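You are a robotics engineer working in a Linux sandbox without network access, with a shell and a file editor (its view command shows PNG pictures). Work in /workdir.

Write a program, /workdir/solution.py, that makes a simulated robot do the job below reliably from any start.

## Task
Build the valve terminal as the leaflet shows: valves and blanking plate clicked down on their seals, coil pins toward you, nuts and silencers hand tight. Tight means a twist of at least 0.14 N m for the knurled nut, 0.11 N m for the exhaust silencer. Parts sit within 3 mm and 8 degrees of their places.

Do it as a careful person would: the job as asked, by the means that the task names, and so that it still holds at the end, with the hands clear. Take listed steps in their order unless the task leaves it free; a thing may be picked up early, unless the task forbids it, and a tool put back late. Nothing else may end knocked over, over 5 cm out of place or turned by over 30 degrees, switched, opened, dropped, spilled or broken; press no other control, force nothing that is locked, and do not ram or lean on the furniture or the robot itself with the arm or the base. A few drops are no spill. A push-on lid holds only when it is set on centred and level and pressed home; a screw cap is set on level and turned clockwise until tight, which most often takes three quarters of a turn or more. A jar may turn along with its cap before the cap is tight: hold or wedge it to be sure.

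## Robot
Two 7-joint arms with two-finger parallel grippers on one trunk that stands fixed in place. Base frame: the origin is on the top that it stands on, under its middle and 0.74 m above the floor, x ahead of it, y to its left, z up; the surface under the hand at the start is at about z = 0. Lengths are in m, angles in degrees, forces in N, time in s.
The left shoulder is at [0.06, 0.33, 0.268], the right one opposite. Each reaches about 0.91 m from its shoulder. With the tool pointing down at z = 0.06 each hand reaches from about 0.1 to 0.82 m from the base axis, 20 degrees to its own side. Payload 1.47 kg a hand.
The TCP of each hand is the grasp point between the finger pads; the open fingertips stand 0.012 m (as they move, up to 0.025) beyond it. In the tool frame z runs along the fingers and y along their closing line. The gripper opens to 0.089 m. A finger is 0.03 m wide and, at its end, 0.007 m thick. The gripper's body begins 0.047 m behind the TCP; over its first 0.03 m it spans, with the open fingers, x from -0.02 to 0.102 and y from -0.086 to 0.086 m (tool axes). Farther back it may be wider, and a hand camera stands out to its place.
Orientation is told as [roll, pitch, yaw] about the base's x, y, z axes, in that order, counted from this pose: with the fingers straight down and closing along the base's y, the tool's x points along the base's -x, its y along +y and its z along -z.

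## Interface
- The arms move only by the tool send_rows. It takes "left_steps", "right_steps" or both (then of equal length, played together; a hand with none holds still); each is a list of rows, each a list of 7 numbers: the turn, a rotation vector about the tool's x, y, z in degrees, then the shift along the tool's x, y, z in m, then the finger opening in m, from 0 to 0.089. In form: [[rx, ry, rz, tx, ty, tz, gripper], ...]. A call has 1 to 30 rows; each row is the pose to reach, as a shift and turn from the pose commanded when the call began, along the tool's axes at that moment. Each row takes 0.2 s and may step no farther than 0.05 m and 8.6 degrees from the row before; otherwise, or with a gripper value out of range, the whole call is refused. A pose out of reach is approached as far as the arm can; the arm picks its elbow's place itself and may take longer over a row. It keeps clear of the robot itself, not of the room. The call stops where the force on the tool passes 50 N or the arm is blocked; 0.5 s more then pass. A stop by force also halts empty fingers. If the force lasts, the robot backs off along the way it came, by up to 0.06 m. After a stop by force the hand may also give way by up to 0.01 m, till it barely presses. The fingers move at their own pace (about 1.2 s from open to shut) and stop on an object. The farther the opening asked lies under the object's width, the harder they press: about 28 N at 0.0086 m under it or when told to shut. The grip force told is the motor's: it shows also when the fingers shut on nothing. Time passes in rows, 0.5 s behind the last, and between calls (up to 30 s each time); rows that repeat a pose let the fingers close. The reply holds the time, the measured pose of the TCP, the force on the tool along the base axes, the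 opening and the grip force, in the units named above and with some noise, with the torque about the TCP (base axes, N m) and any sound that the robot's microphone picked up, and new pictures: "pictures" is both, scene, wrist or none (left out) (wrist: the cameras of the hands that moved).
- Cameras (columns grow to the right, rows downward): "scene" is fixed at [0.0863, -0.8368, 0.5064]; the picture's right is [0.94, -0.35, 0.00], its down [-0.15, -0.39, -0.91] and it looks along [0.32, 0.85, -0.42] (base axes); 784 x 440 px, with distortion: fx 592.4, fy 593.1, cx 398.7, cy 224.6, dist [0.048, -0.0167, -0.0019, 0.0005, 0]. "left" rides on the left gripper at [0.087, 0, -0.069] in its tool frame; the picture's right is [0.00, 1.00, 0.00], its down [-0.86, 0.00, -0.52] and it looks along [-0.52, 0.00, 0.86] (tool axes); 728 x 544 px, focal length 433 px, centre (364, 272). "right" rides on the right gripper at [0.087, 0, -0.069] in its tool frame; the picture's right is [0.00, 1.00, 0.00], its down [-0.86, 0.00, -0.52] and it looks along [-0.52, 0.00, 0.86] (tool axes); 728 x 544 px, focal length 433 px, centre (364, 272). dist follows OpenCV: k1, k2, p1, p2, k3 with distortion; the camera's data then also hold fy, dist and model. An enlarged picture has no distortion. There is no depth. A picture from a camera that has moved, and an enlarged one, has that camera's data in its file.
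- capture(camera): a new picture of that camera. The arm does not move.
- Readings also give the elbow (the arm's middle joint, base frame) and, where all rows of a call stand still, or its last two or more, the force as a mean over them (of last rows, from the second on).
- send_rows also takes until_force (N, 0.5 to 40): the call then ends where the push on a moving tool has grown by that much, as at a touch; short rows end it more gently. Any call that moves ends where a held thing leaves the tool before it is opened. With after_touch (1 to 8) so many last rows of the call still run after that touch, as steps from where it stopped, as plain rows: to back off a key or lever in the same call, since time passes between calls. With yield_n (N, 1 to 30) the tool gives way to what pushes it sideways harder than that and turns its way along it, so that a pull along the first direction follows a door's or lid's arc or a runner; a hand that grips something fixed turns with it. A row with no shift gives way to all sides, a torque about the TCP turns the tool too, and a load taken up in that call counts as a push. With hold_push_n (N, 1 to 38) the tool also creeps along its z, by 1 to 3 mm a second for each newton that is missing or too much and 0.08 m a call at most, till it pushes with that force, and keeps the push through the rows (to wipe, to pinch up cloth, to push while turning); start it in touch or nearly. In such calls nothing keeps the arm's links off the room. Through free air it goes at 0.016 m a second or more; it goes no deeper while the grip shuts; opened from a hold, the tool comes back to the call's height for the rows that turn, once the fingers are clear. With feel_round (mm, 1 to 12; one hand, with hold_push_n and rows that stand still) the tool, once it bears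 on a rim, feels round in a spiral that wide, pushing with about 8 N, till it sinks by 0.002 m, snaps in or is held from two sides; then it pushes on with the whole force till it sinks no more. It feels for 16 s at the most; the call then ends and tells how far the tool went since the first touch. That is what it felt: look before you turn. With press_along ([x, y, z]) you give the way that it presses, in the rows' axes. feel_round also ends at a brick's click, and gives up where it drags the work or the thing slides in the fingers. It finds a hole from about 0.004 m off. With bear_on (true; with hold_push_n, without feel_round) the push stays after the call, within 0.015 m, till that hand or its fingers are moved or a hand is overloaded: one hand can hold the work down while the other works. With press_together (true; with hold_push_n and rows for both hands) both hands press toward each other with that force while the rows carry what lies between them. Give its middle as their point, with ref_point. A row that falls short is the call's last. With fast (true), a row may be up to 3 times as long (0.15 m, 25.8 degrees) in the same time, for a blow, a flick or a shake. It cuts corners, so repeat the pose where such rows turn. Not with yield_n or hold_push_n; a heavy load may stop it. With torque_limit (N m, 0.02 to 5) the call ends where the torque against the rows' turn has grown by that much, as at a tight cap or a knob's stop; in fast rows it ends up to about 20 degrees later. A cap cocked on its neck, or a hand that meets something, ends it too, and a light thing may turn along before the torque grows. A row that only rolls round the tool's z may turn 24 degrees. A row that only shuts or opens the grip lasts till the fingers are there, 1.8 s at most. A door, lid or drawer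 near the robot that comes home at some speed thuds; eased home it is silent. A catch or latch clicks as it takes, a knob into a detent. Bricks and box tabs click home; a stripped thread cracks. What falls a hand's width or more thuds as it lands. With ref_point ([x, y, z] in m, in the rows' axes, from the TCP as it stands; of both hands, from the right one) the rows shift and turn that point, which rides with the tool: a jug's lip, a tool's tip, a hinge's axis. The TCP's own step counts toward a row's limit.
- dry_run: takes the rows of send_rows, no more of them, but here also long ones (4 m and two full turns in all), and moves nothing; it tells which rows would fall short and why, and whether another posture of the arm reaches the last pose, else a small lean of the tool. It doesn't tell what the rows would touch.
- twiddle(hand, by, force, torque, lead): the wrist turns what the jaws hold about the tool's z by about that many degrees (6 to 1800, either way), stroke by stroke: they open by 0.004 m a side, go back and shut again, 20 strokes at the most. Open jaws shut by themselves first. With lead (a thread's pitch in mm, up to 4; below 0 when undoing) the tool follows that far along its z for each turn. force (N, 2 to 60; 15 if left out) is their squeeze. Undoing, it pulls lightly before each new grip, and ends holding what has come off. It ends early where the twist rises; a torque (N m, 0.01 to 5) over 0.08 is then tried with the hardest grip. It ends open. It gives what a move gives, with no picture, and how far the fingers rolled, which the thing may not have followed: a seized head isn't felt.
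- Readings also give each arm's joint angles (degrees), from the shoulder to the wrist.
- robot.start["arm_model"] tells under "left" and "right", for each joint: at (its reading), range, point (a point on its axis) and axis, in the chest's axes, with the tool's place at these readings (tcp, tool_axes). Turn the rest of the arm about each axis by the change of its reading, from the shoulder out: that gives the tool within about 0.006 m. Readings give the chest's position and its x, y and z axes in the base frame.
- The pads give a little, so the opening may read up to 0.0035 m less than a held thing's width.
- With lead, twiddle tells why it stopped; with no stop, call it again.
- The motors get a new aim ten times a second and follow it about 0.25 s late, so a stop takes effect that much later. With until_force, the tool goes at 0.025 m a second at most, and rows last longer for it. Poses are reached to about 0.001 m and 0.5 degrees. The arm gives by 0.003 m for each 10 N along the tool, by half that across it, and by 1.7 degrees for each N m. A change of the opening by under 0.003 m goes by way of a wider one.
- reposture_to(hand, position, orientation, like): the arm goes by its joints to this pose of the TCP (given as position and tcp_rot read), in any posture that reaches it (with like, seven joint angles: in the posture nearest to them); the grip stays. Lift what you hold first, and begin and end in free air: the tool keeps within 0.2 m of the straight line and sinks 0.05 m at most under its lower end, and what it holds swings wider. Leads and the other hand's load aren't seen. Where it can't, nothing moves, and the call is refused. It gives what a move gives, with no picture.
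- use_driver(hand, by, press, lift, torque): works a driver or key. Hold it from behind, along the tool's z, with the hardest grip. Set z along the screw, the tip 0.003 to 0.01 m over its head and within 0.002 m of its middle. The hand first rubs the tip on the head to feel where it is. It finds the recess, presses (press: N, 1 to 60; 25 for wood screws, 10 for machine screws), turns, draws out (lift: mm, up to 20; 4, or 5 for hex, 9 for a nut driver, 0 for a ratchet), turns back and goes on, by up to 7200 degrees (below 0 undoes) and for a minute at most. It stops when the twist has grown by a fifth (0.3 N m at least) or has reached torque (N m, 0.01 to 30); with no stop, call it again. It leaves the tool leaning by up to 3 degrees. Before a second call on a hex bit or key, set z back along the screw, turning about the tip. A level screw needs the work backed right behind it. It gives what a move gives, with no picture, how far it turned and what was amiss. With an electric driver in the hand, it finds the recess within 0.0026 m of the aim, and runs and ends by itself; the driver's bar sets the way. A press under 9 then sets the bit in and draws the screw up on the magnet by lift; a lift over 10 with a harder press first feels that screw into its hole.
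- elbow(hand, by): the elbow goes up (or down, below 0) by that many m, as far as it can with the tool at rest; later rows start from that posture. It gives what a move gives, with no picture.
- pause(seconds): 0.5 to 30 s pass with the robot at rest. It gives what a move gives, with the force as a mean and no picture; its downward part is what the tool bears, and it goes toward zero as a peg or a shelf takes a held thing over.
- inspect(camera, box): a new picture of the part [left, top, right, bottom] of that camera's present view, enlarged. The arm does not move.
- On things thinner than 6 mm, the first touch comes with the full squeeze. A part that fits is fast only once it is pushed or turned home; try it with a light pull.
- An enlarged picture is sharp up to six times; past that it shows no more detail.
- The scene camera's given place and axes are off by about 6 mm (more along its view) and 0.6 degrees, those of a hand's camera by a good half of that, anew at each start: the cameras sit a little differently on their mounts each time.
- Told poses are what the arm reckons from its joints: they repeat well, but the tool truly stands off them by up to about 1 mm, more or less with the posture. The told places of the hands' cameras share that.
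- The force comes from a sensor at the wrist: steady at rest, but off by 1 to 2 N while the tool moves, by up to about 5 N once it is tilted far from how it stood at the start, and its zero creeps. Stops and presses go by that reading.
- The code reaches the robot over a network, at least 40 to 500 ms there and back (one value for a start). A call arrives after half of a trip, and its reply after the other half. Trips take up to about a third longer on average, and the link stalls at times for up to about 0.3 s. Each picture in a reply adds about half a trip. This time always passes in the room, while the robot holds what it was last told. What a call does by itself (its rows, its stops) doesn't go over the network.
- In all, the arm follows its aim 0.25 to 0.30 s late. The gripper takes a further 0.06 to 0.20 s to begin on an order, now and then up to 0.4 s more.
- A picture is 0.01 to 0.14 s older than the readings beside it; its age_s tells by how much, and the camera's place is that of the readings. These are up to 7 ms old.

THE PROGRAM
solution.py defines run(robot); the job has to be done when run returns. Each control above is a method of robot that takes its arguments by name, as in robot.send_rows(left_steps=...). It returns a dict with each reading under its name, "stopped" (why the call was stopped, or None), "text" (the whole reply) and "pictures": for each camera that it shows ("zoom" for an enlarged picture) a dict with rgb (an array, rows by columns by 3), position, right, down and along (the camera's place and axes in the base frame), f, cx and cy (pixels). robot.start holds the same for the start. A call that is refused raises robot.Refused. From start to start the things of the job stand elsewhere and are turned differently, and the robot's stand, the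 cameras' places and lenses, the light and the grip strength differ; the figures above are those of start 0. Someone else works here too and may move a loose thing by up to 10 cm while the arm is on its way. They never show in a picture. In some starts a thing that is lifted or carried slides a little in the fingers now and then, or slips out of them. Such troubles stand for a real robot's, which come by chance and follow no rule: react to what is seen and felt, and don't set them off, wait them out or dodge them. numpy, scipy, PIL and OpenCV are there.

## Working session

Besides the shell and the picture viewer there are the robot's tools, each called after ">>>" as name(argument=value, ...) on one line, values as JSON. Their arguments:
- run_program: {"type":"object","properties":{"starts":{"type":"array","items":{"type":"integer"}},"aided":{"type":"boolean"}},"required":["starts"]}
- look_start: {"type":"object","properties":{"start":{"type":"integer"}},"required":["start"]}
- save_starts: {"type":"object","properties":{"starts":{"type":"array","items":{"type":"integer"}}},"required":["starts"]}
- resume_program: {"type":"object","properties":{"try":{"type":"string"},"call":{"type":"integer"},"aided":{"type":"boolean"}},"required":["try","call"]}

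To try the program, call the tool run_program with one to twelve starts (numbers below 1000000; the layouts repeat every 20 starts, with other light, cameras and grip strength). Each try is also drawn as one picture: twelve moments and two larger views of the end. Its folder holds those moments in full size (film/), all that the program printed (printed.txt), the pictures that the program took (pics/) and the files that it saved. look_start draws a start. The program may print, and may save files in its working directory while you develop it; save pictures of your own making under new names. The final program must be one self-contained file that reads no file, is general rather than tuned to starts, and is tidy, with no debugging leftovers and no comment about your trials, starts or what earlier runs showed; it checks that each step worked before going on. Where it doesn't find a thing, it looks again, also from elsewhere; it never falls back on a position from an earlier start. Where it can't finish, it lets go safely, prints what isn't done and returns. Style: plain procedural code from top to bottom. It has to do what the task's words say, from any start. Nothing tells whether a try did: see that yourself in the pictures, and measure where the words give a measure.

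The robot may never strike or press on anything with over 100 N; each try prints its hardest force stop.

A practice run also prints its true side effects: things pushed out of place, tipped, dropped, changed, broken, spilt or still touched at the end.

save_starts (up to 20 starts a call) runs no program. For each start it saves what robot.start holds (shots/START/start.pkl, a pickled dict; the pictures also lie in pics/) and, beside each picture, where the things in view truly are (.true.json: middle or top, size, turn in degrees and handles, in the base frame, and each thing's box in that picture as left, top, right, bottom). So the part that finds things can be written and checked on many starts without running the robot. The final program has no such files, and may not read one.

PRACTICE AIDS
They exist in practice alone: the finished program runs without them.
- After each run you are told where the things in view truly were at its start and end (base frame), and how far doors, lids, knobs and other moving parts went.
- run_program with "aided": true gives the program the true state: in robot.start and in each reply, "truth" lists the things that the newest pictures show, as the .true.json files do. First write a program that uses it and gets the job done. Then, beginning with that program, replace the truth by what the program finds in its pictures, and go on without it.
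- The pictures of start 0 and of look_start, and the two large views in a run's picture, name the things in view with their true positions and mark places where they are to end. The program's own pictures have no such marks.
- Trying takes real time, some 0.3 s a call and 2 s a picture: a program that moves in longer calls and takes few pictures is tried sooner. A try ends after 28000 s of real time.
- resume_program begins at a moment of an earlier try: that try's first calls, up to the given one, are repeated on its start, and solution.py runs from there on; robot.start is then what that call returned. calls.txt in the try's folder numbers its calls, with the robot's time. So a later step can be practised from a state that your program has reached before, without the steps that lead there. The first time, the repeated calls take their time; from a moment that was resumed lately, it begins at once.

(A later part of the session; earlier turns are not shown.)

```bash
cd /workdir && cat src/e_move.py src/f_stock.py
```

```text
# ---------------------------------------------------------------- moving the arms

SIDE = {"left": 1, "right": -1}
SHOULDER = {"left": shift(60, 330), "right": shift(60, -330)}
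DOWN = np.diag([-1.0, 1.0, -1.0, 1.0])
CAMERA = shift(86.6, 0, -69.8) @ turn(y=-31.15) @ turn(z=90)
WIDE = 89.0
HEADROOM = 80.0
REST_JOINTS = [-55, -30, 0, 132, 0, 77, 0]


def tool_pose(cell, hand):
    pose = shift(*np.multiply(cell["reading"][hand + "_position"], 1000))
    pose[:3, :3] = Rotation.from_euler("xyz", cell["reading"][hand + "_tcp_rot"], degrees=True).as_matrix()
    return pose @ DOWN


def opening(cell, hand):
    return 1000 * cell["reading"][hand + "_gripper_width"]


def bearing(hand, pose):
    x, y = pose[:2, 3] - SHOULDER[hand][:2, 3]
    return np.degrees(np.arctan2(y, x))


def wrist_roll(hand, pose):
    """How far the tool is turned about the upright from the middle of the wrist's range."""
    flat = pose @ DOWN
    return wrap(np.degrees(np.arctan2(flat[1, 0] - flat[0, 1], flat[0, 0] + flat[1, 1])) - bearing(hand, pose) - 180)


def line(hand, start, end, step=45.0, swing=8.0):
    """Poses on the straight way to the end, turning the way round that the wrist can follow."""
    yaw0, yaw1 = (wrist_roll(hand, pose) + bearing(hand, pose) + 180 for pose in (start, end))
    tilt0, tilt1 = rotation_vector(start @ DOWN @ turn(z=-yaw0)), rotation_vector(end @ DOWN @ turn(z=-yaw1))
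    way = end[:3, 3] - start[:3, 3]
    count = int(max(np.linalg.norm(way) / step, (abs(yaw1 - yaw0) + 1.5 * np.linalg.norm(tilt1 - tilt0)) / swing)) + 1
    return [shift(*(start[:3, 3] + t * way)) @ turn(*(tilt0 + t * (tilt1 - tilt0)))
            @ turn(z=yaw0 + t * (yaw1 - yaw0)) @ DOWN for t in np.arange(1, count + 1) / count]


def rows_for(cell, hand, poses):
    back, last, rows = inverse(cell["aim"][hand]), np.zeros(3), []
    for pose in poses:
        short = rotation_vector(back @ pose)
        long = short - 360 * unit(short)
        last = short if np.linalg.norm(short - last) <= np.linalg.norm(long - last) else long
        rows.append([float(x) for x in (*last, *(back @ pose)[:3, 3] / 1000, cell["grip"][hand] / 1000)])
    return {hand + "_steps": rows}


def send(cell, hand, poses, **options):
    """Lead the tool through these poses. Tells whether it came to the last one without a stop."""
    for i in range(0, len(poses), 30):
        cell["reading"] = cell["robot"].send_rows(**rows_for(cell, hand, poses[i:i + 30]), **options)
        cell["aim"][hand], reached = poses[i:i + 30][-1], tool_pose(cell, hand)
        trace(cell, hand, options)  #dbg
        astray = np.linalg.norm((reached - cell["aim"][hand])[:3, 3]) > 8 or angle_between(reached, cell["aim"][hand]) > 4
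        if cell["reading"]["stopped"] or astray:
            cell["aim"][hand] = reached
            return False
    return True


def glide(cell, hand, pose, step=20.0, **options):
    return send(cell, hand, line(hand, cell["aim"][hand], pose, step), **options)


def set_grip(cell, hand, width):
    rows = 2 + int(abs(width - opening(cell, hand)) / 14)
    cell["grip"][hand] = float(np.clip(width, 0, WIDE))
    send(cell, hand, [cell["aim"][hand]] * rows)


def clearance(cloud, pose, boxes):
    """The least distance, up to 15 mm, between the points and the boxes that ride with the pose."""
    local = pose[:3, :3].T @ (cloud - pose[:3, 3]).T
    for axis in range(3):
        local = local[:, (local[axis] > boxes[:, axis].min() - 15) & (local[axis] < boxes[:, axis].max() + 15)]
    beyond = np.maximum(boxes[:, :, :1] - local, local - boxes[:, :, 1:])
    return (np.linalg.norm(np.maximum(beyond, 0), axis=1) + np.minimum(beyond.max(1), 0)).min(initial=15.0)


def lowest(pose, boxes):
    return pose[2, 3] + (boxes * pose[2, :3, None]).min(2).sum(1).min()


def known_things(cell, without=None):
    return cell["fixed"] + [(SHAPES[part["kind"]], part["pose"]) for part in cell["parts"] if part is not without]


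def obstacles(cell, without=None):
    return np.vstack([cell["clutter"]] + [apply(pose, shape["skin"]) for shape, pose in known_things(cell, without)])


def route(hand, start, end, cloud, boxes):
    """The corners of a way up, across and down that keeps clear of the obstacles."""
    level = max(max(pose[2, 3], pose[2, 3] + HEADROOM - lowest(pose, boxes)) for pose in (start, end))
    one, other = (shift(z=level - pose[2, 3]) @ pose for pose in (start, end))
    way = [one] + line(hand, one, other, 10, 5)
    halfway = way[len(way) // 2]
    radii = [apart(pose, SHOULDER[hand]) for pose in way]
    arc = SHOULDER[hand] @ turn(z=(bearing(hand, start) + bearing(hand, end)) / 2) @ shift(340)
    detours = [[], [shift(*(arc - halfway)[:2, 3]) @ halfway], [shift(330 - halfway[0, 3]) @ halfway]]
    if min(radii) < min(radii[0], radii[-1], 280) - 15:
        detours = detours[1:]
    best = -np.inf, None
    for lift, detour in itertools.product((0, 20, 40, 70, 120, 200), detours):
        stops = [start] + [shift(z=lift) @ pose for pose in [one] + detour + [other]] + [end]
        way = [pose for a, b in zip(stops, stops[1:]) for pose in line(hand, a, b, 25, 15) if pose[2, 3] > level - 1]
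        room = min(clearance(cloud, pose, boxes) + (0 if pose[2, 3] > level + lift - 1 else 10) for pose in way)
        best = max(best, (room - lift / 50 - len(detour), stops), key=first)
        if room > 12:
            break
    return best[1]


def travel(cell, hand, end, load=None):
    """Bring the tool to this pose through free air; the load is the part that it holds."""
    boxes = gripper_boxes(max(cell["grip"][hand], opening(cell, hand)))
    if load:
        boxes = with_load(boxes, load["kind"], load["held"])
    stops = route(hand, cell["aim"][hand], end, obstacles(cell, load), boxes)
    legs = [line(hand, a, b, 45, 14) + [b] for a, b in zip(stops, stops[1:]) if not np.allclose(a, b)]
    return send(cell, hand, sum(legs, []) + [end], fast=True)


def with_load(boxes, kind, held):
    corners = apply(held, SHAPES[kind]["corners"])
    return np.vstack([boxes, [np.c_[corners.min(0), corners.max(0)]]])


def in_reach(cell, hand, stops):
    stops = [cell["aim"][hand]] + stops
    poses = [pose for a, b in zip(stops, stops[1:]) if not np.allclose(a, b) for pose in line(hand, a, b, 250, 60)]
    try:
        text = cell["robot"].dry_run(**rows_for(cell, hand, poses[:30]))["text"]
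    except cell["robot"].Refused as refusal:
        note("dry run refused", refusal)  #dbg
        return False
    if "fall short" in text: note("dry", text[:260].replace("\n", " "))  #dbg
    return "fall short" not in text


def rest_pose(hand):
    return SHOULDER[hand] @ turn(z=55 * SIDE[hand]) @ shift(330, 0, 300) @ turn(z=180) @ DOWN


def twisted(cell, hand):
    joints = cell["reading"][hand + "_joint angles"]
    return abs(joints[0]) > 140 or abs(joints[2]) > 100 or abs(joints[4]) > 70


def park(cell, hand):
    """Put the arm out to its side, with its elbow up."""
    pose = rest_pose(hand)
    if apart(cell["aim"][hand], pose) > 20:
        travel(cell, hand, pose)
        note("park", hand, cell["reading"][hand + "_joint angles"])  #dbg
    if np.abs(np.subtract(cell["reading"][hand + "_joint angles"], REST_JOINTS)).max() > 35:
        try:
            cell["reading"] = cell["robot"].reposture_to(
                hand=hand, position=list(pose[:3, 3] / 1000), orientation=[0, 0, heading(pose)], like=REST_JOINTS)
            cell["aim"][hand] = tool_pose(cell, hand)
            note("repost", hand, cell["reading"][hand + "_joint angles"])  #dbg
        except cell["robot"].Refused:
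            print(f"The {hand} arm keeps its posture.")


def give_way(cell, hand):
    """Clear the bench for this hand."""
    other = "right" if hand == "left" else "left"
    if apart(cell["aim"][other], rest_pose(other)) > 20:
        park(cell, other)


def look(cell, hand):
    picture = cell["robot"].capture(camera=hand)["pictures"][hand]
    told = shift(*np.multiply(picture["position"], 1000))
    told[:3, :3] = Rotation.from_matrix(np.transpose([picture[axis] for axis in ("right", "down", "along")])).as_matrix()
    view = {"rgb": np.asarray(picture["rgb"]), "told": told, "pose": told @ cell["mount"][hand], "f": picture["f"],
            "centre": np.array([picture["cx"], picture["cy"]]) - 0.5, "tint": cell["tint"][hand],
            "open": np.ones(picture["rgb"].shape[:2], bool)}
    view["fingers"] = finger_shape(opening(cell, hand)), told @ inverse(CAMERA)
    view["open"] = ~outline_mask(view, [view["fingers"]], 3)
    keep(cell, hand, view)  #dbg
    return view


# ---------------------------------------------------------------- knowing what lies where

KIT = [("seal", "orange", 5), ("valve", "yellow", 1), ("valve", "green", 1), ("valve", "red", 1), ("valve", "blue", 1),
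       ("coil", "black", 4), ("silencer", "brown", 2), ("blank", "grey", 1), ("nut", "grey", 4)]
PASS_MARK = {"seal": 0.35, "valve": 0.25, "coil": 0.33, "silencer": 0.3, "blank": 0.27, "nut": 0.32}


def viewpoint(cell, x, y, z, yaw=180, pitch=0):
    return cell["manifold"] @ shift(x, y, z) @ turn(y=pitch) @ turn(z=yaw) @ DOWN


def look_from(cell, hand, poses):
    give_way(cell, hand)
    views = []
    for pose in poses:
        cell["grip"][hand] = WIDE
        travel(cell, hand, pose)
        views.append(look(cell, hand))
    return views


def bench_area(cell):
    return np.array([0, cell["manifold"][1, 3] - 460]), (760, 950)


def survey(cell):
    """Find the manifold, true up both cameras on it and map the bench. Tells whether that worked."""
    for x, y in itertools.product((360, 440, 280), (80, -80, 240)):
        cell["manifold"] = find_manifold(*look_from(cell, "left", [shift(x, y, 310) @ turn(z=180) @ DOWN]))
        if cell["manifold"] is not None:
            break
    else:
        return False
    everything, measured = [], []
    for hand, side in SIDE.items():
        for rise in (0, 25, 50):
            views = look_from(cell, hand, [shift(z=rise) @ pose for pose in (
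                viewpoint(cell, 60, 230 * side, 310, pitch=-25), viewpoint(cell, -30, 230 * side, 300),
                shift(270, 60 * side, 280) @ turn(z=180) @ DOWN, viewpoint(cell, 0, 110 * side, 240, 180 + 90 * side),
                viewpoint(cell, 10, 0, 230, pitch=-10), viewpoint(cell, 0, -60 * side, 170, 180 - 90 * side))])
            fit = fit_mount(views, cell["manifold"])
            if fit:
                break
        else:
            return False
        cell["mount"][hand], cell["manifold"] = fit
        cell["tint"][hand] = bench_tint(views, cell["manifold"])
        everything += [dict(view, pose=view["told"] @ fit[0], tint=cell["tint"][hand]) for view in views]
        measured.append([*fit[1][:2, 3], heading(fit[1])])
        note("mount", hand, fit[0][:3, 3], rotation_vector(fit[0]), measured[-1])  #dbg
    x, y, angle = np.mean(measured, axis=0)
    cell["manifold"] = shift(x, y) @ turn(z=angle)
    cell["fixed"].append((SHAPES["manifold"], cell["manifold"]))
    leaflet = find_leaflet(everything, cell["manifold"])
    if leaflet is not None:
        cell["fixed"].append((SHAPES["leaflet"], leaflet))
    for kind, colour, count in KIT:
        add_parts(cell, everything, kind, colour, count, [resting(kind, z=RACK * (kind == "seal"))])
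        if kind == "seal" and len(cell["parts"]) > 1:
            places = sorted((part["pose"][:2, 3] for part in cell["parts"]), key=lambda place: place[1])
            along = places[-1] - places[0]
            cell["fixed"].append((SHAPES["rack"], shift(*(places[0] + along / 2))
                                  @ turn(z=np.degrees(np.arctan2(-along[0], along[1])))))
    cell["clutter"] = find_clutter(everything, bench_area(cell), known_things(cell))
    return True


def add_parts(cell, views, kind, colour, count, rests):
    """Search the views for those parts of one sort whose places aren't known."""
    lacking = count - sum((part["kind"], part["colour"]) == (kind, colour) for part in cell["parts"])
    if lacking > 0:
        for score, pose in find_parts(views, kind, colour, bench_area(cell), rests, known_things(cell))[:lacking]:
            note("found" if score > PASS_MARK[kind] else "rejected", kind, colour, score, pose)  #dbg
            if score > PASS_MARK[kind]:
                cell["parts"].append({"kind": kind, "colour": colour, "pose": pose, "mounted": False, "tries": 0})
                cell["clutter"] = cell["clutter"][gap_to(SHAPES[kind], pose, cell["clutter"]) > 20]


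def take_stock(cell, views):
    """Measure the loose parts in these views anew, and search them for parts that are not where they were."""
    for part in [part for part in cell["parts"] if not part["mounted"]]:
        kind, pose = part["kind"], part["pose"]
        middle = apply(pose, CORES[kind].mean(0))
        others = known_things(cell, part)
        seeing = best_views(views, middle, BLOB_SIZE[kind], others)
        if seeing and in_sight(seeing[0], project(seeing[0], apply(pose, SHAPES[kind]["skin"]))).mean() > 0.8:
            others = nearby(others, middle)
            _, pose = sweep(seeing, SHAPES[kind], pose, lattice(8, 1), 1.0, others)
            score, pose = settle(seeing, kind, part["colour"], pose, others)
            if score > PASS_MARK[kind]:
                part["pose"], part["seen in"] = pose, seeing[0]
            else:
                note("lost", kind, part["colour"], score, part["pose"])  #dbg
                forget(cell, part)
    for kind, colour, count in KIT:
        rests = [resting(kind, tilt) for tilt in [(0, 0)] + LYING[kind]] + [shift(z=RACK)] * (kind == "seal")
        add_parts(cell, views, kind, colour, count, rests)


def forget(cell, part):
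    cell["parts"] = [other for other in cell["parts"] if other is not part]


def loose_parts(cell, kind, colour):
    return [part for part in cell["parts"] if (part["kind"], part["colour"], part["mounted"]) == (kind, colour, False)]


def search(cell, kind, colour):
    """Look over the bench from more places, beginning where the hand last worked, until such a part shows."""
    last = max(SIDE, key=lambda hand: apart(cell["aim"][hand], rest_pose(hand)))
    poses = [viewpoint(cell, x, y, 250, pitch=pitch) for x, pitch in ((-80, 0), (40, -25)) for y in range(-330, 331, 132)]
    poses += [viewpoint(cell, -50, 120 * side, 220, 180 + 90 * way) for side in (-1, 1) for way in (-1, 1)]
    for pose in sorted(poses, key=lambda pose: apart(pose, cell["aim"][last])):
        hand = min(SIDE, key=lambda hand: abs(apart(pose, SHOULDER[hand]) - 420) - 130 * (hand == last))
        take_stock(cell, look_from(cell, hand, [pose]))
        last = hand
        if loose_parts(cell, kind, colour):
            return
```

```bash
cd /workdir && cat src/g_plan.py src/h_job.py; cat my/build.py my/dbg.py
```

```text
# ---------------------------------------------------------------- choosing a grasp

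ENDS, FLANKS, ALL_ROUND = (90, 270), (0, 180), range(0, 360, 20)
# Point between the pads, turns of the hand about the part, width, how far the tips pass the point, drawback.
HOLDS = {
    "seal": [((0, 0, 2.2), ENDS, 48, 5.5, 0), ((0, 0, 2.2), ENDS, 48, 1.4, 3), ((0, 0, 2.2), FLANKS, 30, 1.2, 6)],
    "blank": [((0, 0, 9), ENDS, 50, 6, 0), ((0, 0, 9), FLANKS, 30, 6, 4)],
    "valve": [((0, 0, 18), ENDS, 50, 13, 0), ((0, 0, 18), ENDS, 50, 0, 3), ((0, 0, 18), FLANKS, 30, 10, 4),
              ((9, 0, 48), ALL_ROUND, 10, 11, 10)],
    "coil": [((0, 0, 13), FLANKS, 28, 7, 0), ((-3, 0, 21), ENDS, 36, 2.5, 2), ((0, 0, 17), FLANKS, 28, 0, 3)],
    "nut": [((0, 0, 5.5), ALL_ROUND, 18.6, 4, 0), ((0, 0, 5.5), ALL_ROUND, 18.6, 2.5, 2)],
    "silencer": [((0, 0, 42), ALL_ROUND, 19.6, 6, 0)],
}
PLAY = 10.0


def grasps(kind, pose):
    """The ways to hold a part that lies so: the tool's pose in the part's frame, the width and a drawback."""
    for point, angles, width, depth, drawback in HOLDS[kind]:
        for angle, pitch, aside in itertools.product(angles, range(-180, 180, 15), (0, -9, 9)):
            facing = shift(*point) @ turn(z=angle) @ turn(y=pitch)
            tilt = lean(pose @ facing)
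            if tilt < 76 and abs((pose @ facing)[2, 1]) < 0.35:
                grasp = facing @ DOWN @ shift(aside, 0, depth - tip_reach(width))
                sunk = max(0, 0.7 - lowest(pose @ grasp, gripper_boxes(width)[:2]))
                if sunk < 0.1 + 5 * np.sin(np.radians(tilt)):
                    yield inverse(pose) @ shift(z=sunk) @ pose @ grasp, width, drawback + tilt / 8 + abs(aside) / 3 + sunk


def strain(hand, pose):
    """How awkward a pose is for the arm."""
    wrist = pose @ shift(z=-200)
    reach = apart(wrist, SHOULDER[hand])
    return max(0, abs(wrist_roll(hand, pose)) - 110) ** 2 / 300 + max(0, 290 - reach, reach - 590) ** 2 / 900


def room_for(cloud, poses, width, opened):
    """A drawback that grows as the opened hand comes near the obstacles at these poses."""
    boxes = gripper_boxes(opened)
    cloud = cloud[cloud[:, 2] > lowest(poses[0], gripper_boxes(width)) - 0.5]
    room = np.inf if lowest(poses[0], boxes[2:]) > 2 else -np.inf
    for pose in poses:
        if room > -1:
            room = min(room, clearance(cloud, pose, boxes))
    return max(0, 5 - room) ** 2 if room > -1 else np.inf


def stand_off(pose, width):
    """The pose from which the hand looks at a part before it goes in: back along the fingers."""
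    back = pose @ shift(z=-70)
    return shift(z=max(0, HEADROOM - lowest(back, gripper_boxes(width))) * (lean(pose @ DOWN) < 20)) @ back


def free_spots(cell, part):
    """Places on the bench with room for the hand, where a part can be put down."""
    spots = apply(cell["manifold"], list(itertools.product(range(-150, 101, 25), range(-325, 401, 25), [0])))
    room, _ = cKDTree(obstacles(cell, part)[:, :2]).query(spots[:, :2])
    return [shift(*spot) for spot in spots[room >= min(75, room.max() - 10)]]


def put_downs(part, hand, grasp, spot):
    """Poses in which the part could be put down with this grasp: upright, or else nearer to upright."""
    tilts = [(0, 0)]
    if lean(part["pose"]) > 120:
        tilts += [tilt for tilt in LYING[part["kind"]] if np.hypot(*tilt) == 90]
    for rest in (spot @ resting(part["kind"], tilt) for tilt in tilts):
        tilt = lean(rest @ grasp @ DOWN)
        if tilt < 76 and abs((rest @ grasp)[2, 1]) < 0.2:
            for roll in (0,) if tilt < 20 else range(-120, 121, 60):
                angle = roll - wrist_roll(hand, rest @ grasp)
                yield spot @ turn(z=angle) @ inverse(spot) @ rest, 14 + lean(rest) / 10 + tilt / 8


def seat_for(hand, kind, seat, grasp):
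    """The poses in which the part could be mounted with this grasp."""
    if lean(grasp @ DOWN) > 1 or (kind == "valve" and grasp[2, 3] > 50):
        return []
    if SYMMETRY[kind] > 1:
        return [(seat @ turn(z=angle), 0) for angle in range(0, 360, SYMMETRY[kind])]
    return [(seat @ turn(z=105 - wrist_roll(hand, seat @ grasp)), 0)]


def plans(cell, part, seat):
    """The ways to take the part to its seat, or to a free spot for a better grasp, the best first."""
    kind, drafts = part["kind"], []
    cloud, spots = obstacles(cell, part), free_spots(cell, part)
    holds = list(grasps(kind, part["pose"]))
    for hand in SIDE:
        idle = apart(cell["aim"][hand], rest_pose(hand)) < 20
        spot = min(spots, key=lambda spot: apart(spot, part["pose"]) / 4 + abs(apart(spot, SHOULDER[hand]) - 420))
        for grasp, width, drawback in holds:
            take = part["pose"] @ grasp
            drawback += strain(hand, take) + idle
            goals = seat_for(hand, kind, seat, grasp) + list(put_downs(part, hand, grasp, spot)) if drawback < 90 else []
            for goal, detour in goals:
                cost = drawback + detour + strain(hand, goal @ grasp)
                cost += abs(wrist_roll(hand, take) - wrist_roll(hand, goal @ grasp)) / 300
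                drafts.append((cost, len(drafts), False,
                               {"hand": hand, "grasp": grasp, "width": width, "goal": goal, "direct": not detour}))
    heapq.heapify(drafts)
    while drafts and drafts[0][0] < 90:
        cost, number, checked, plan = heapq.heappop(drafts)
        if checked:
            yield cost, plan
            continue
        width, take = plan["width"], part["pose"] @ plan["grasp"]
        leave = shift(z=4.5 * (kind == "seal")) @ plan["goal"] @ plan["grasp"]
        cost += room_for(cloud, [take, take @ shift(z=-30), stand_off(take, width + PLAY)], width, width + PLAY)
        if cost < np.inf:
            cost += room_for(cloud, [leave], width, width + 7) / 20
        heapq.heappush(drafts, (cost, number, True, plan))


def choose_plan(cell, part, seat):
    """The best plan that the arm can follow, or None."""
    refused = []
    for cost, plan in plans(cell, part, seat):
        hand, take, leave = plan["hand"], part["pose"] @ plan["grasp"], plan["goal"] @ plan["grasp"]
        if any(hand == other and angle_between(take, a) < 20 and angle_between(leave, b) < 70 for other, a, b in refused):
            continue
        give_way(cell, hand)
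        above, over = stand_off(take, plan["width"] + PLAY), shift(z=70) @ leave
        cloud, boxes = obstacles(cell, part), gripper_boxes(plan["width"] + PLAY)
        if in_reach(cell, hand, route(hand, cell["aim"][hand], above, cloud, boxes) + [take]
                    + route(hand, above, over, cloud, boxes) + [leave]):
            note("plan", hand, "direct" if plan["direct"] else "put down", cost, "w", plan["width"], take @ DOWN, leave @ DOWN)  #dbg
            return plan
        refused.append((hand, take, leave))
        if len(refused) > 40:
            break
    return None


# ---------------------------------------------------------------- handling one part

SQUEEZE = {"seal": 6.0}
TORQUE = {"nut": 0.2, "silencer": 0.16}
# How far above its seat a part first meets the pins, the stem or the thread.
ENTRY = {"seal": 12, "blank": 8, "valve": 8, "coil": 36, "nut": 9, "silencer": 8}


def holding(cell, hand, width):
    return cell["reading"][hand + "_gripper_force"] > 4 and abs(opening(cell, hand) - width + 1) < 4


def measure_held(cell, hand, part, view, freedom):
    """Find how the part sits in the fingers. Gives the share of its edges that fit."""
    tool, shape = view["fingers"][1], SHAPES[part["kind"]]
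    views = [dict(view, open=np.ones_like(view["open"]))]
    guesses = [sweep(views, shape, tool @ part["held"], lattice(1.5, 0.5, tool[:3, :2].T), 0.6, [view["fingers"]])]
    if freedom[2] > 1:
        for tilt in (0, -6, 6, -12, 12):
            pose = moved(tool @ part["held"], tool @ shift(z=15), [0, 0, 0, 0, tilt, 0])
            score, pose = sweep(views, shape, pose, lattice(12, 1, tool[:3, 0:3:2].T), 0.6, [view["fingers"]])
            guesses.append((0.9 * score, pose))
    score, pose = max(guesses, key=first)
    if score == guesses[0][0]:
        freedom = np.minimum(freedom, [3, 1, 0.1, 0.2, 0.3, 2])
    pose, share = refine(views, shape, pose, np.array(freedom) * ([1] * 5 + [SYMMETRY[part["kind"]] > 1]),
                         (1.5, 1, 0.6), [view["fingers"]], tool)
    note("held", share, "change", (inverse(tool) @ pose)[:3, 3] - part["held"][:3, 3], rotation_vector(inverse(tool) @ pose @ inverse(part["held"])), [g[0] for g in guesses])  #dbg
    part["held"] = inverse(tool) @ pose
    return share


def back_away(cell, hand, width):
    """Open the fingers a little and draw the hand back from what it held."""
    set_grip(cell, hand, width + 7)
    glide(cell, hand, cell["aim"][hand] @ shift(z=-20), 8)
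    glide(cell, hand, cell["aim"][hand] @ shift(z=-45))


def pick_up(cell, part, plan):
    """Go to the part, look at it once more, grip it and lift it. Tells whether the hand holds it."""
    hand, width = plan["hand"], plan["width"]
    planned = part["pose"]
    above = stand_off(planned @ plan["grasp"], width + PLAY)
    cell["grip"][hand] = width + PLAY
    if not travel(cell, hand, above):
        return False
    view = look(cell, hand)
    take_stock(cell, [view])
    note("close look", part.get("seen in") is view, (part["pose"] - planned)[:3, 3], angle_between(planned, part["pose"]), truth_gap(cell, part["kind"], part["pose"]))  #dbg
    if part.get("seen in") is not view or apart(planned, part["pose"]) > 6 or angle_between(planned, part["pose"]) > 8:
        return False
    take = part["pose"] @ plan["grasp"]
    if clearance(obstacles(cell, part), take, gripper_boxes(width + PLAY)) < -2:
        return False
    take = shift(*(cell["aim"][hand] - view["fingers"][1])[:3, 3]) @ take
    if not glide(cell, hand, take, 5, until_force=7):
        glide(cell, hand, above)
        return False
    set_grip(cell, hand, width - SQUEEZE.get(part["kind"], 10.0))
    if not holding(cell, hand, width):
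        note("no hold", opening(cell, hand))  #dbg
        back_away(cell, hand, max(width, opening(cell, hand)))
        return False
    view = look(cell, hand)
    part["held"] = inverse(plan["grasp"])
    part["held"][2, 3] = (inverse(view["fingers"][1]) @ part["pose"])[2, 3]
    measure_held(cell, hand, part, view, [3, 1, 0.1, 0.2, 0.3, 2])
    raised = shift(z=6) @ cell["aim"][hand]
    send(cell, hand, [raised] + line(hand, raised, above, 15))
    return holding(cell, hand, width)


def landmarks(cell, seat):
    """The manifold and what is mounted on it as one shape, with the edges that lie near this seat."""
    things = [(SHAPES["manifold"], cell["manifold"])]
    things += [(SHAPES[part["kind"]], part["pose"]) for part in cell["parts"] if part["mounted"]]
    edges = np.vstack([np.c_[apply(pose, shape["edges"][:, :3]),
                             (shape["edges"][:, 3:12].reshape(-1, 3) @ pose[:3, :3].T).reshape(-1, 9),
                             shape["edges"][:, 12]] for shape, pose in things])
    reach = 24 if seat[2, 3] > 50 else 65
    return {"edges": edges[np.linalg.norm(edges[:, :2] - seat[:2, 3], axis=1) < reach], "corners": seat[None, :3, 3],
            "planes": [planes @ inverse(pose) for shape, pose in things for planes in shape["planes"]]}


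def aim(cell, part, plan):
    """Bring the held part right above its goal, by what the camera shows of both. Gives the goal as seen."""
    hand, goal = plan["hand"], plan["goal"]
    for attempt in range(5):
        view = look(cell, hand)
        measure_held(cell, hand, part, view, [5, 1, 5, 0.5, 10, 2])
        now = view["fingers"][1] @ part["held"]
        if plan["direct"] and attempt < 2:
            marks, others = landmarks(cell, goal), [view["fingers"], (SHAPES[part["kind"]], now)]
            _, error = sweep([view], marks, np.eye(4), lattice(3, 0.5), 0.6, others)
            error, share = refine([view], marks, error, np.array([3, 3, 0.3, 0, 0, 0]), (1.2, 0.8, 0.6), others)
            if share > 0.4:
                goal = error @ plan["goal"]
            note("marks", share, error[:3, 3])  #dbg
        note("off", (now - goal)[:3, 3], rotation_vector(now @ inverse(goal)))  #dbg
        over = shift(z=ENTRY[part["kind"]] + 6) @ goal
        straight = angle_between(now, over) < (1.5 if attempt else 0.7)
        if straight and attempt and apart(now, over) < 0.5:
            break
        change = shift(*(over - now)[:3, 3]) if straight else over @ inverse(now)
        if not glide(cell, hand, change @ cell["aim"][hand], 5) or not holding(cell, hand, plan["width"]):
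            return None
    return goal


def lower(cell, hand, part, goal, force, beyond=3.0):
    """Lower the part toward the goal until it bears. Gives how far above the goal it then is."""
    way = (tool_pose(cell, hand) @ part["held"] - goal)[2, 3] + beyond
    glide(cell, hand, shift(z=-way) @ cell["aim"][hand], 1.5, until_force=force)
    note("lowered", (tool_pose(cell, hand) @ part["held"] - goal)[:3, 3], cell["reading"][hand + "_contact_force"])  #dbg
    return (tool_pose(cell, hand) @ part["held"] - goal)[2, 3]


def heard(cell, sound):
    return any(row.startswith("heard") and sound in row for row in cell["reading"]["text"].splitlines())


def screw(cell, hand, part, plan, goal):
    """Turn the part clockwise stroke by stroke until it is tight."""
    kind, width = part["kind"], plan["width"]
    axis = shift(*part["held"][:2, 3])
    for stroke in range(14):
        start = cell["aim"][hand]
        room = 160 + SIDE[hand] * cell["reading"][hand + "_joint angles"][6]
        step = 8.0 if stroke == 0 else 15.0
        poses = [start @ axis @ turn(z=angle) @ inverse(axis) for angle in np.arange(step, room, step)]
        free = send(cell, hand, poses, hold_push_n=3, torque_limit=TORQUE[kind])
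        height = (tool_pose(cell, hand) @ part["held"] - goal)[2, 3]
        note("stroke", room, height, cell["reading"][hand + "_contact_force"], cell["reading"][hand + "_moment"], opening(cell, hand), cell["reading"][hand + "_joint angles"])  #dbg
        cell["aim"][hand][2, 3] = tool_pose(cell, hand)[2, 3]
        if not free:
            return height < 2.5
        set_grip(cell, hand, width + 6)
        start, axis = cell["aim"][hand] @ axis, np.eye(4)
        room = 150 - SIDE[hand] * cell["reading"][hand + "_joint angles"][6]
        send(cell, hand, [start @ turn(z=-angle) for angle in np.linspace(0, room, 16)], fast=True)
        set_grip(cell, hand, width - 10)
        if not holding(cell, hand, width):
            return False
    return False


def mount(cell, part, plan, goal):
    """Set the aimed part on its seat and fasten it. Tells whether it went home."""
    hand, kind = plan["hand"], part["kind"]
    if kind in TORQUE:
        height = lower(cell, hand, part, goal, 3.5, 0)
        return screw(cell, hand, part, plan, goal)
    clicks = kind in ("valve", "blank")
    height = lower(cell, hand, part, goal, 10 if clicks else 5, 5 if clicks else 2)
    if not (heard(cell, "snap") if clicks else height < 6):
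        send(cell, hand, [cell["aim"][hand]] * 3, hold_push_n=15 if clicks else 8, feel_round=3)
        cell["aim"][hand] = tool_pose(cell, hand)
        height = (tool_pose(cell, hand) @ part["held"] - goal)[2, 3]
        note("felt", (tool_pose(cell, hand) @ part["held"] - goal)[:3, 3])  #dbg
    return heard(cell, "snap") if clicks else height < 6


def sits(cell, hand, part, goal):
    """Look whether the part stands at its goal."""
    view = look(cell, hand)
    shape, others = SHAPES[part["kind"]], nearby(known_things(cell, part), goal[:3, 3])
    _, pose = sweep([view], shape, goal, lattice(2, 0.5), 0.6, others)
    pose, share = refine([view], shape, pose, np.array([3, 3, 0.5, 2, 2, 5 * (SYMMETRY[part["kind"]] > 1)]), (1.5, 1, 0.7), others)
    note("sits", share, (pose - goal)[:3, 3], rotation_vector(pose @ inverse(goal)), truth_gap(cell, part["kind"], goal))  #dbg
    return share > 0.35 and apart(pose, goal) < 3 and angle_between(pose, goal) < 6


def install(cell, kind, colour, seat):
    """Fetch a part of this sort and mount it on the seat. Tells whether that worked."""
    for _ in range(12):
        if not loose_parts(cell, kind, colour):
            search(cell, kind, colour)
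        if not loose_parts(cell, kind, colour):
            return False
        part = min(loose_parts(cell, kind, colour), key=lambda part: apart(part["pose"], seat) + 500 * (part["tries"] // 3))
        part["tries"] += 1
        for hand in SIDE:
            if twisted(cell, hand):
                park(cell, hand)
        plan = choose_plan(cell, part, seat)
        if plan is None or not pick_up(cell, part, plan):
            continue
        hand, done = plan["hand"], False
        over = shift(z=ENTRY[kind] + 20) @ plan["goal"] @ plan["grasp"]
        goal = aim(cell, part, plan) if travel(cell, hand, over, part) and holding(cell, hand, plan["width"]) else None
        if goal is None:
            forget(cell, part)
            continue
        if plan["direct"]:
            done = mount(cell, part, plan, goal)
        else:
            lower(cell, hand, part, goal, 4)
        back_away(cell, hand, plan["width"])
        part["pose"] = plan["goal"]
        if done and sits(cell, hand, part, goal):
            part["mounted"] = True
            return True
        if plan["direct"]: return False  #dbg
    return False


# ---------------------------------------------------------------- the job

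STATIONS = {"yellow": 2, "green": 1, "red": -1, "blue": -2}


def steps():
    """The leaflet's steps in order: the part, its colour and its seat on the manifold."""
    valves = [(colour, PITCH * station) for colour, station in STATIONS.items()]
    return ([("seal", "orange", shift(0, PITCH * station, DECK)) for station in range(2, -3, -1)]
            + [("blank", "grey", shift(0, 0, 34.4))]
            + [("valve", colour, shift(0, y, 34.4)) for colour, y in valves]
            + [("coil", "black", shift(9, y, 64.4)) for _, y in valves]
            + [("nut", "grey", shift(9, y, 91.5)) for _, y in valves]
            + [("silencer", "brown", shift(0, y, 22)) for y in (122, -122)])


def run(robot):
    cell = {"robot": robot, "reading": robot.start, "parts": [], "fixed": [(SHAPES["robot"], np.eye(4))],
            "clutter": np.zeros((0, 3)), "mount": dict.fromkeys(SIDE, np.eye(4)), "tint": dict.fromkeys(SIDE),
            "grip": dict.fromkeys(SIDE, WIDE)}
    cell["aim"] = {hand: tool_pose(cell, hand) for hand in SIDE}
    left = steps()
    left, resumed = resume(cell, left)  #dbg
    if resumed or survey(cell):  #dbg if survey(cell):
        while left:
            kind, colour, seat = left[0]
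            checkpoint(cell, left)  #dbg
            if not install(cell, kind, colour, cell["manifold"] @ seat):
                break
            left.pop(0)
    for hand in SIDE:
        park(cell, hand)
    print("Not done: " + ", ".join(f"{colour} {kind}" for kind, colour, _ in left) if left else "The terminal is built.")
#!/usr/bin/env python3
# build.py            -> development build
# build.py cpNN.pkl   -> development build that resumes from a checkpoint
# build.py final      -> clean build
import sys,glob,re,pickle
s=''.join(open(f).read().rstrip('\n')+'\n\n\n' for f in sorted(glob.glob('/workdir/src/[a-z]_*.py'))).rstrip('\n')+'\n'
a=sys.argv[1] if len(sys.argv)>1 else ''
if a=='final':
    out=[]
    for l in s.split('\n'):
        if '#dbg' in l:
            alt=l.split('#dbg')[1].strip()
            if alt: out.append(re.match(' *',l).group()+alt)
        else: out.append(l)
    s='\n'.join(out)
else:
    s+=open('/workdir/my/dbg.py').read()
    if a:
        b=open(a,'rb').read();s+='RESUME = %r\n'%b;print('call',pickle.loads(b)[2])
compile(s,'solution.py','exec')
open('/workdir/solution.py','w').write(s);print(len(s.split('\n')),'lines')


# ---- development helpers
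import pickle, time, os, sys
CALLS = [0]
RESUME = None
def fmt(x):
    if isinstance(x, np.ndarray) and x.shape == (4, 4):
        return "<%.1f %.1f %.1f y%.0f%s>" % (*x[:3, 3], heading(x), " l%.0f" % lean(x) if lean(x) > 1 else "")
    if isinstance(x, (np.ndarray, list, tuple)):
        return "[" + " ".join(fmt(v) for v in x) + "]"
    if isinstance(x, (float, np.floating)):
        return "%.2f" % x if abs(x) < 1 else "%.1f" % x
    return str(x)
def note(*a):
    with open("notes.txt", "a") as f: print("#%d" % CALLS[0], *[fmt(x) for x in a], file=f)
def extra(r):
    return [l for l in r["text"].split("\n") if l.strip() and not l.startswith(("left_", "right_", "chest", "time_s", "left joints", "right joints"))]
def trace(cell, hand, options):
    r = cell["reading"]
    with open("trace.txt", "a") as f:
        print(CALLS[0], r["time_s"], hand, fmt(tool_pose(cell, hand) @ DOWN), fmt((tool_pose(cell, hand) - cell["aim"][hand])[:3, 3]), "w", fmt(opening(cell, hand)), r[hand + "_gripper_force"], "F", fmt(r[hand + "_contact_force"]), "J", [round(j) for j in r[hand + "_joint angles"]], options, extra(r), file=f)
    e = [l for l in extra(r) if not ("until_force" in options and "as much as was asked" in l)]
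    if e: note("   >", " | ".join(e)[:300])
def keep(cell, hand, view):
    pickle.dump(dict({k: v for k, v in view.items() if k in ("told", "pose", "f", "centre", "tint")}, hand=hand, tool=view["fingers"][1], width=opening(cell, hand), cell=plain(cell)), open("v%03d.pkl" % CALLS[0], "wb"))
def plain(cell):
    c = {k: v for k, v in cell.items() if k not in ("robot", "reading", "parts", "fixed")}
    c["clutter"] = c["clutter"].astype(np.float16)
    c["parts"] = [{k: v for k, v in p.items() if k != "seen in"} for p in cell["parts"]]
    c["fixed"] = [([k for k in SHAPES if SHAPES[k] is s][0], p) for s, p in cell["fixed"]]
    return c
NAMES = {'seal': 'seal plate', 'valve': 'switching valve', 'blank': 'blanking plate', 'coil': 'solenoid coil', 'nut': 'knurled nut', 'silencer': 'exhaust silencer'}
def truth_gap(cell, kind, pose):
    T = cell["reading"].get("truth") or []
    T = T["things"] if isinstance(T, dict) else T
    c = apply(pose, [-3 * (kind == "coil"), 0, 0])
    g = [np.r_[np.array(t["centre"][:2]), t["foot_top_z"][0]] * 1000 - c for t in T if t["name"] == NAMES[kind] and "foot_top_z" in t]
    g = [x for x in g if np.linalg.norm(x) < 25]
    return "truth" + fmt(min(g, key=np.linalg.norm)) if g else ""
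def checkpoint(cell, left):
    note("=====", 20 - len(left), left[0][0], left[0][1], "t", cell["reading"]["time_s"], "real %.0f" % (time.time() - T0))
    pickle.dump((plain(cell), len(left), CALLS[0]), open("cp%02d.pkl" % (20 - len(left)), "wb"))
class Counted:
    def __init__(self, robot): self.r = robot; self.Refused = robot.Refused
    def __getattr__(self, name):
        def call(**k):
            CALLS[0] += 1
            return getattr(self.r, name)(**k)
        return call
def resume(cell, left):
    global T0
    T0 = time.time()
    cell["robot"] = Counted(cell["robot"])
    if RESUME is None:
        return left, False
    c, n, CALLS[0] = pickle.loads(RESUME)
    c["fixed"] = [(SHAPES[k], p) for k, p in c["fixed"]]; c["clutter"] = c["clutter"].astype(float)
    cell.update(c)
    cell["reading"] = cell["robot"].pause(seconds=0.5)
    return left[-n:], True
```

```bash
cd /workdir && grep -n "=====" runs/009_start3/notes.txt; sed -n '/===== 14/,/===== 16/p' runs/009_start3/notes.txt | cut -c1-260; sed -n '/===== 18/,$p' runs/009_start3/notes.txt | cut -c1-260
```

```text
26:#29 ===== 0 seal orange t 51.4 real 87
38:#45 ===== 1 seal orange t 87.5 real 130
50:#61 ===== 2 seal orange t 108.9 real 163
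62:#77 ===== 3 seal orange t 130.9 real 196
80:#100 ===== 4 seal orange t 157.5 real 235
92:#116 ===== 5 blank grey t 179.3 real 262
112:#139 ===== 6 valve yellow t 212.7 real 303
132:#162 ===== 7 valve green t 241.6 real 344
146:#179 ===== 8 valve red t 269.1 real 383
165:#202 ===== 9 valve blue t 298.7 real 428
203:#250 ===== 10 coil black t 372.2 real 533
221:#272 ===== 11 coil black t 403.8 real 576
234:#289 ===== 12 coil black t 438.9 real 616
250:#309 ===== 13 coil black t 477.6 real 671
264:#327 ===== 14 nut grey t 506.3 real 712
282:#361 ===== 15 nut grey t 580.3 real 829
301:#396 ===== 16 nut grey t 662.7 real 988
319:#429 ===== 17 nut grey t 739.0 real 1130
341:#466 ===== 18 silencer brown t 825.2 real 1254
#327 ===== 14 nut grey t 506.3 real 712
#328 plan right direct 0.14 w 18.6 <497.2 81.1 26.7 y-40> <399.4 90.7 118.2 y-24>
#330 close look True [-2.6 2.0 0.00] 0.00 truth[0.33 0.85 0.00]
#333 held 0.98 change [-0.05 0.09 -0.01] [0.00 -0.05 -0.00] [0.65]
#336 held 0.93 change [0.07 0.00 -0.00] [0.00 -0.04 0.00] [0.56 0.51 0.50 0.45 0.48 0.37]
#336 marks 0.84 [-1.2 0.07 -0.00]
#336 off [0.42 -0.59 28.0] [-0.25 -0.20 0.15]
#338 held 0.93 change [-0.01 -0.00 -0.00] [0.00 -0.04 0.00] [0.57 0.51 0.50 0.44 0.47 0.36]
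#338 marks 0.86 [-1.1 0.02 -0.01]
#338 off [-0.04 -0.11 15.3] [-0.25 -0.22 0.15]
#339 lowered [-0.10 1.2 7.6] [-0.10 -0.30 0.20]
#341 stroke 251.6 6.5 [0.60 -0.40 3.1] [0.04 -0.09 0.02] 18.9 [50.2 19.8 1.2 109.0 -0.80 51.2 143.5]
#345 stroke 294.1 4.5 [1.1 -1.3 2.5] [-0.02 -0.03 0.01] 18.9 [49.8 20.0 1.6 108.9 -1.1 51.2 135.5]
#349 stroke 293.7 2.3 [0.70 -1.3 3.0] [-0.07 -0.13 0.02] 18.9 [50.1 20.2 1.1 109.1 -0.50 50.7 135.3]
#353 stroke 293.8 -0.05 [0.50 -2.1 4.3] [0.02 0.01 0.01] 18.9 [50.6 20.4 0.80 109.3 -0.70 50.2 135.5]
#357    > stopped in row 10 (right hand): the torque grew by the amount asked; the commanded pose is now the measured one
#357 stroke 293.9 -2.2 [0.70 0.00 1.0] [0.07 -0.07 -0.03] 18.9 [28.8 22.3 24.6 109.3 -11.7 50.6 -15.8]
#361 sits 0.75 [0.26 -1.7 0.19] [-1.00 0.61 -0.00] truth[0.68 1.3 3.5]
#361 ===== 15 nut grey t 580.3 real 829
#362 park right [-28.7 -31.1 -20.3 131.6 -10.5 78.1 10.7]
#363 plan left direct 1.0 w 18.6 <471.2 172.7 26.7 y-100> <399.4 54.7 118.2 y-114>
#365 close look True [2.4 -0.59 0.00] 0.00 
#368 held 0.97 change [0.23 0.31 -0.01] [-0.00 -0.03 -0.00] [0.57]
#371 held 0.94 change [-0.03 -0.02 -0.01] [0.00 -0.03 0.00] [0.59 0.53 0.52 0.48 0.48 0.43]
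#371 marks 0.78 [1.3 -1.3 0.01]
#371 off [-0.81 0.72 29.6] [-0.12 0.29 -0.06]
#373 held 0.93 change [-0.04 0.06 -0.01] [-0.00 -0.03 0.00] [0.63 0.57 0.57 0.52 0.53 0.45]
#373 marks 0.77 [1.2 -1.1 -0.00]
#373 off [-0.37 0.18 14.7] [-0.13 0.31 -0.02]
#374 lowered [-0.70 0.11 7.1] [0.40 0.00 0.10]
#376 stroke 251.8 6.3 [0.70 1.8 2.8] [0.12 -0.04 0.03] 18.9 [-81.3 -5.1 120.1 132.5 5.8 45.0 -147.7]
#380 stroke 275.3 3.9 [1.6 1.2 2.7] [0.11 0.00 0.02] 18.5 [-77.6 -6.7 116.2 132.2 8.3 45.3 -121.4]
#384 stroke 275.1 0.72 [2.0 1.4 2.5] [0.07 0.04 -0.01] 18.9 [-77.8 -7.2 116.4 132.6 9.1 44.6 -120.6]
#388 stroke 275.4 -0.08 [-0.60 2.6 3.3] [0.18 0.01 0.07] 17.8 [-77.8 -7.5 116.3 132.6 9.8 44.6 -120.8]
#392    > stopped in row 8 (left hand): the torque grew by the amount asked; the commanded pose is now the measured one
#392 stroke 276.0 -0.28 [-0.30 0.40 0.70] [0.03 -0.07 -0.02] 18.9 [-59.3 -33.0 94.0 130.1 41.0 55.5 28.9]
#396 sits 0.44 [-1.2 0.12 0.05] [-0.41 1.5 -0.00] 
#396 ===== 16 nut grey t 662.7 real 988
#466 ===== 18 silencer brown t 825.2 real 1254
#467 park left [-73.9 -30.8 14.4 132.6 7.5 77.7 -7.8]
#468 plan right direct 1.0 w 19.6 <350.5 -201.8 61.2 y-60> <390.5 140.7 83.2 y-20>
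#470 close look True [-2.6 1.5 0.00] 0.00 
#473 held 0.76 change [0.68 0.37 0.01] [-0.01 0.01 0.00] [0.44]
#476 held 0.80 change [-0.02 0.07 0.00] [-0.02 0.02 0.00] [0.45 0.41 0.44 0.43 0.37 0.38]
#476 marks 0.79 [-0.64 0.96 0.16]
#476 off [0.64 -0.97 30.5] [-0.20 0.10 0.26]
#478 held 0.80 change [0.09 0.02 0.00] [-0.02 0.02 0.00] [0.47 0.42 0.43 0.45 0.38 0.45]
#478 marks 0.78 [-0.46 0.75 0.09]
#478 off [-0.11 0.62 14.0] [-0.17 0.12 0.28]
#480 held 0.80 change [-0.03 -0.00 0.00] [-0.02 0.02 0.00] [0.47 0.42 0.43 0.44 0.38 0.45]
#480 off [-0.07 0.74 14.0] [-0.13 0.12 0.28]
#482 held 0.78 change [0.00 0.02 0.00] [-0.02 0.01 0.00] [0.47 0.42 0.43 0.43 0.39 0.44]
#482 off [0.60 -0.00 13.8] [-0.12 0.14 0.26]
#484 held 0.82 change [0.02 0.01 0.00] [-0.02 0.01 0.00] [0.47 0.42 0.42 0.45 0.38 0.45]
#484 off [-0.14 -0.21 13.8] [-0.08 0.12 0.28]
#485 lowered [-1.4 1.1 2.3] [-0.80 2.2 -0.80]
#487 stroke 262.0 1.2 [-1.5 -2.7 1.7] [0.08 0.07 0.03] 19.6 [83.7 34.5 -33.7 100.4 23.3 52.5 135.9]
#491 stroke 286.7 0.14 [-1.4 -2.3 2.9] [-0.03 -0.03 0.03] 19.2 [78.8 33.0 -27.7 100.7 18.9 51.2 137.7]
#495 stroke 286.8 -2.8 [-1.1 -0.70 1.8] [-0.02 -0.03 0.03] 19.6 [74.7 32.2 -22.8 101.0 15.8 50.0 137.1]
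#499    > stopped in row 19 (right hand): the torque grew by the amount asked; the commanded pose is now the measured one
#499 stroke 285.8 -5.4 [-0.10 -0.10 -0.10] [0.04 -0.07 -0.17] 19.2 [66.7 31.0 -13.4 101.4 9.3 48.7 110.4]
#503 sits 0.90 [1.4 -2.9 -0.25] [-0.68 -0.58 -0.00] 
#504 park right [27.5 -61.6 -50.0 127.7 -42.8 99.2 44.5]
#505 repost right [-54.4 -29.1 -0.50 132.4 -0.20 76.8 0.10]
```

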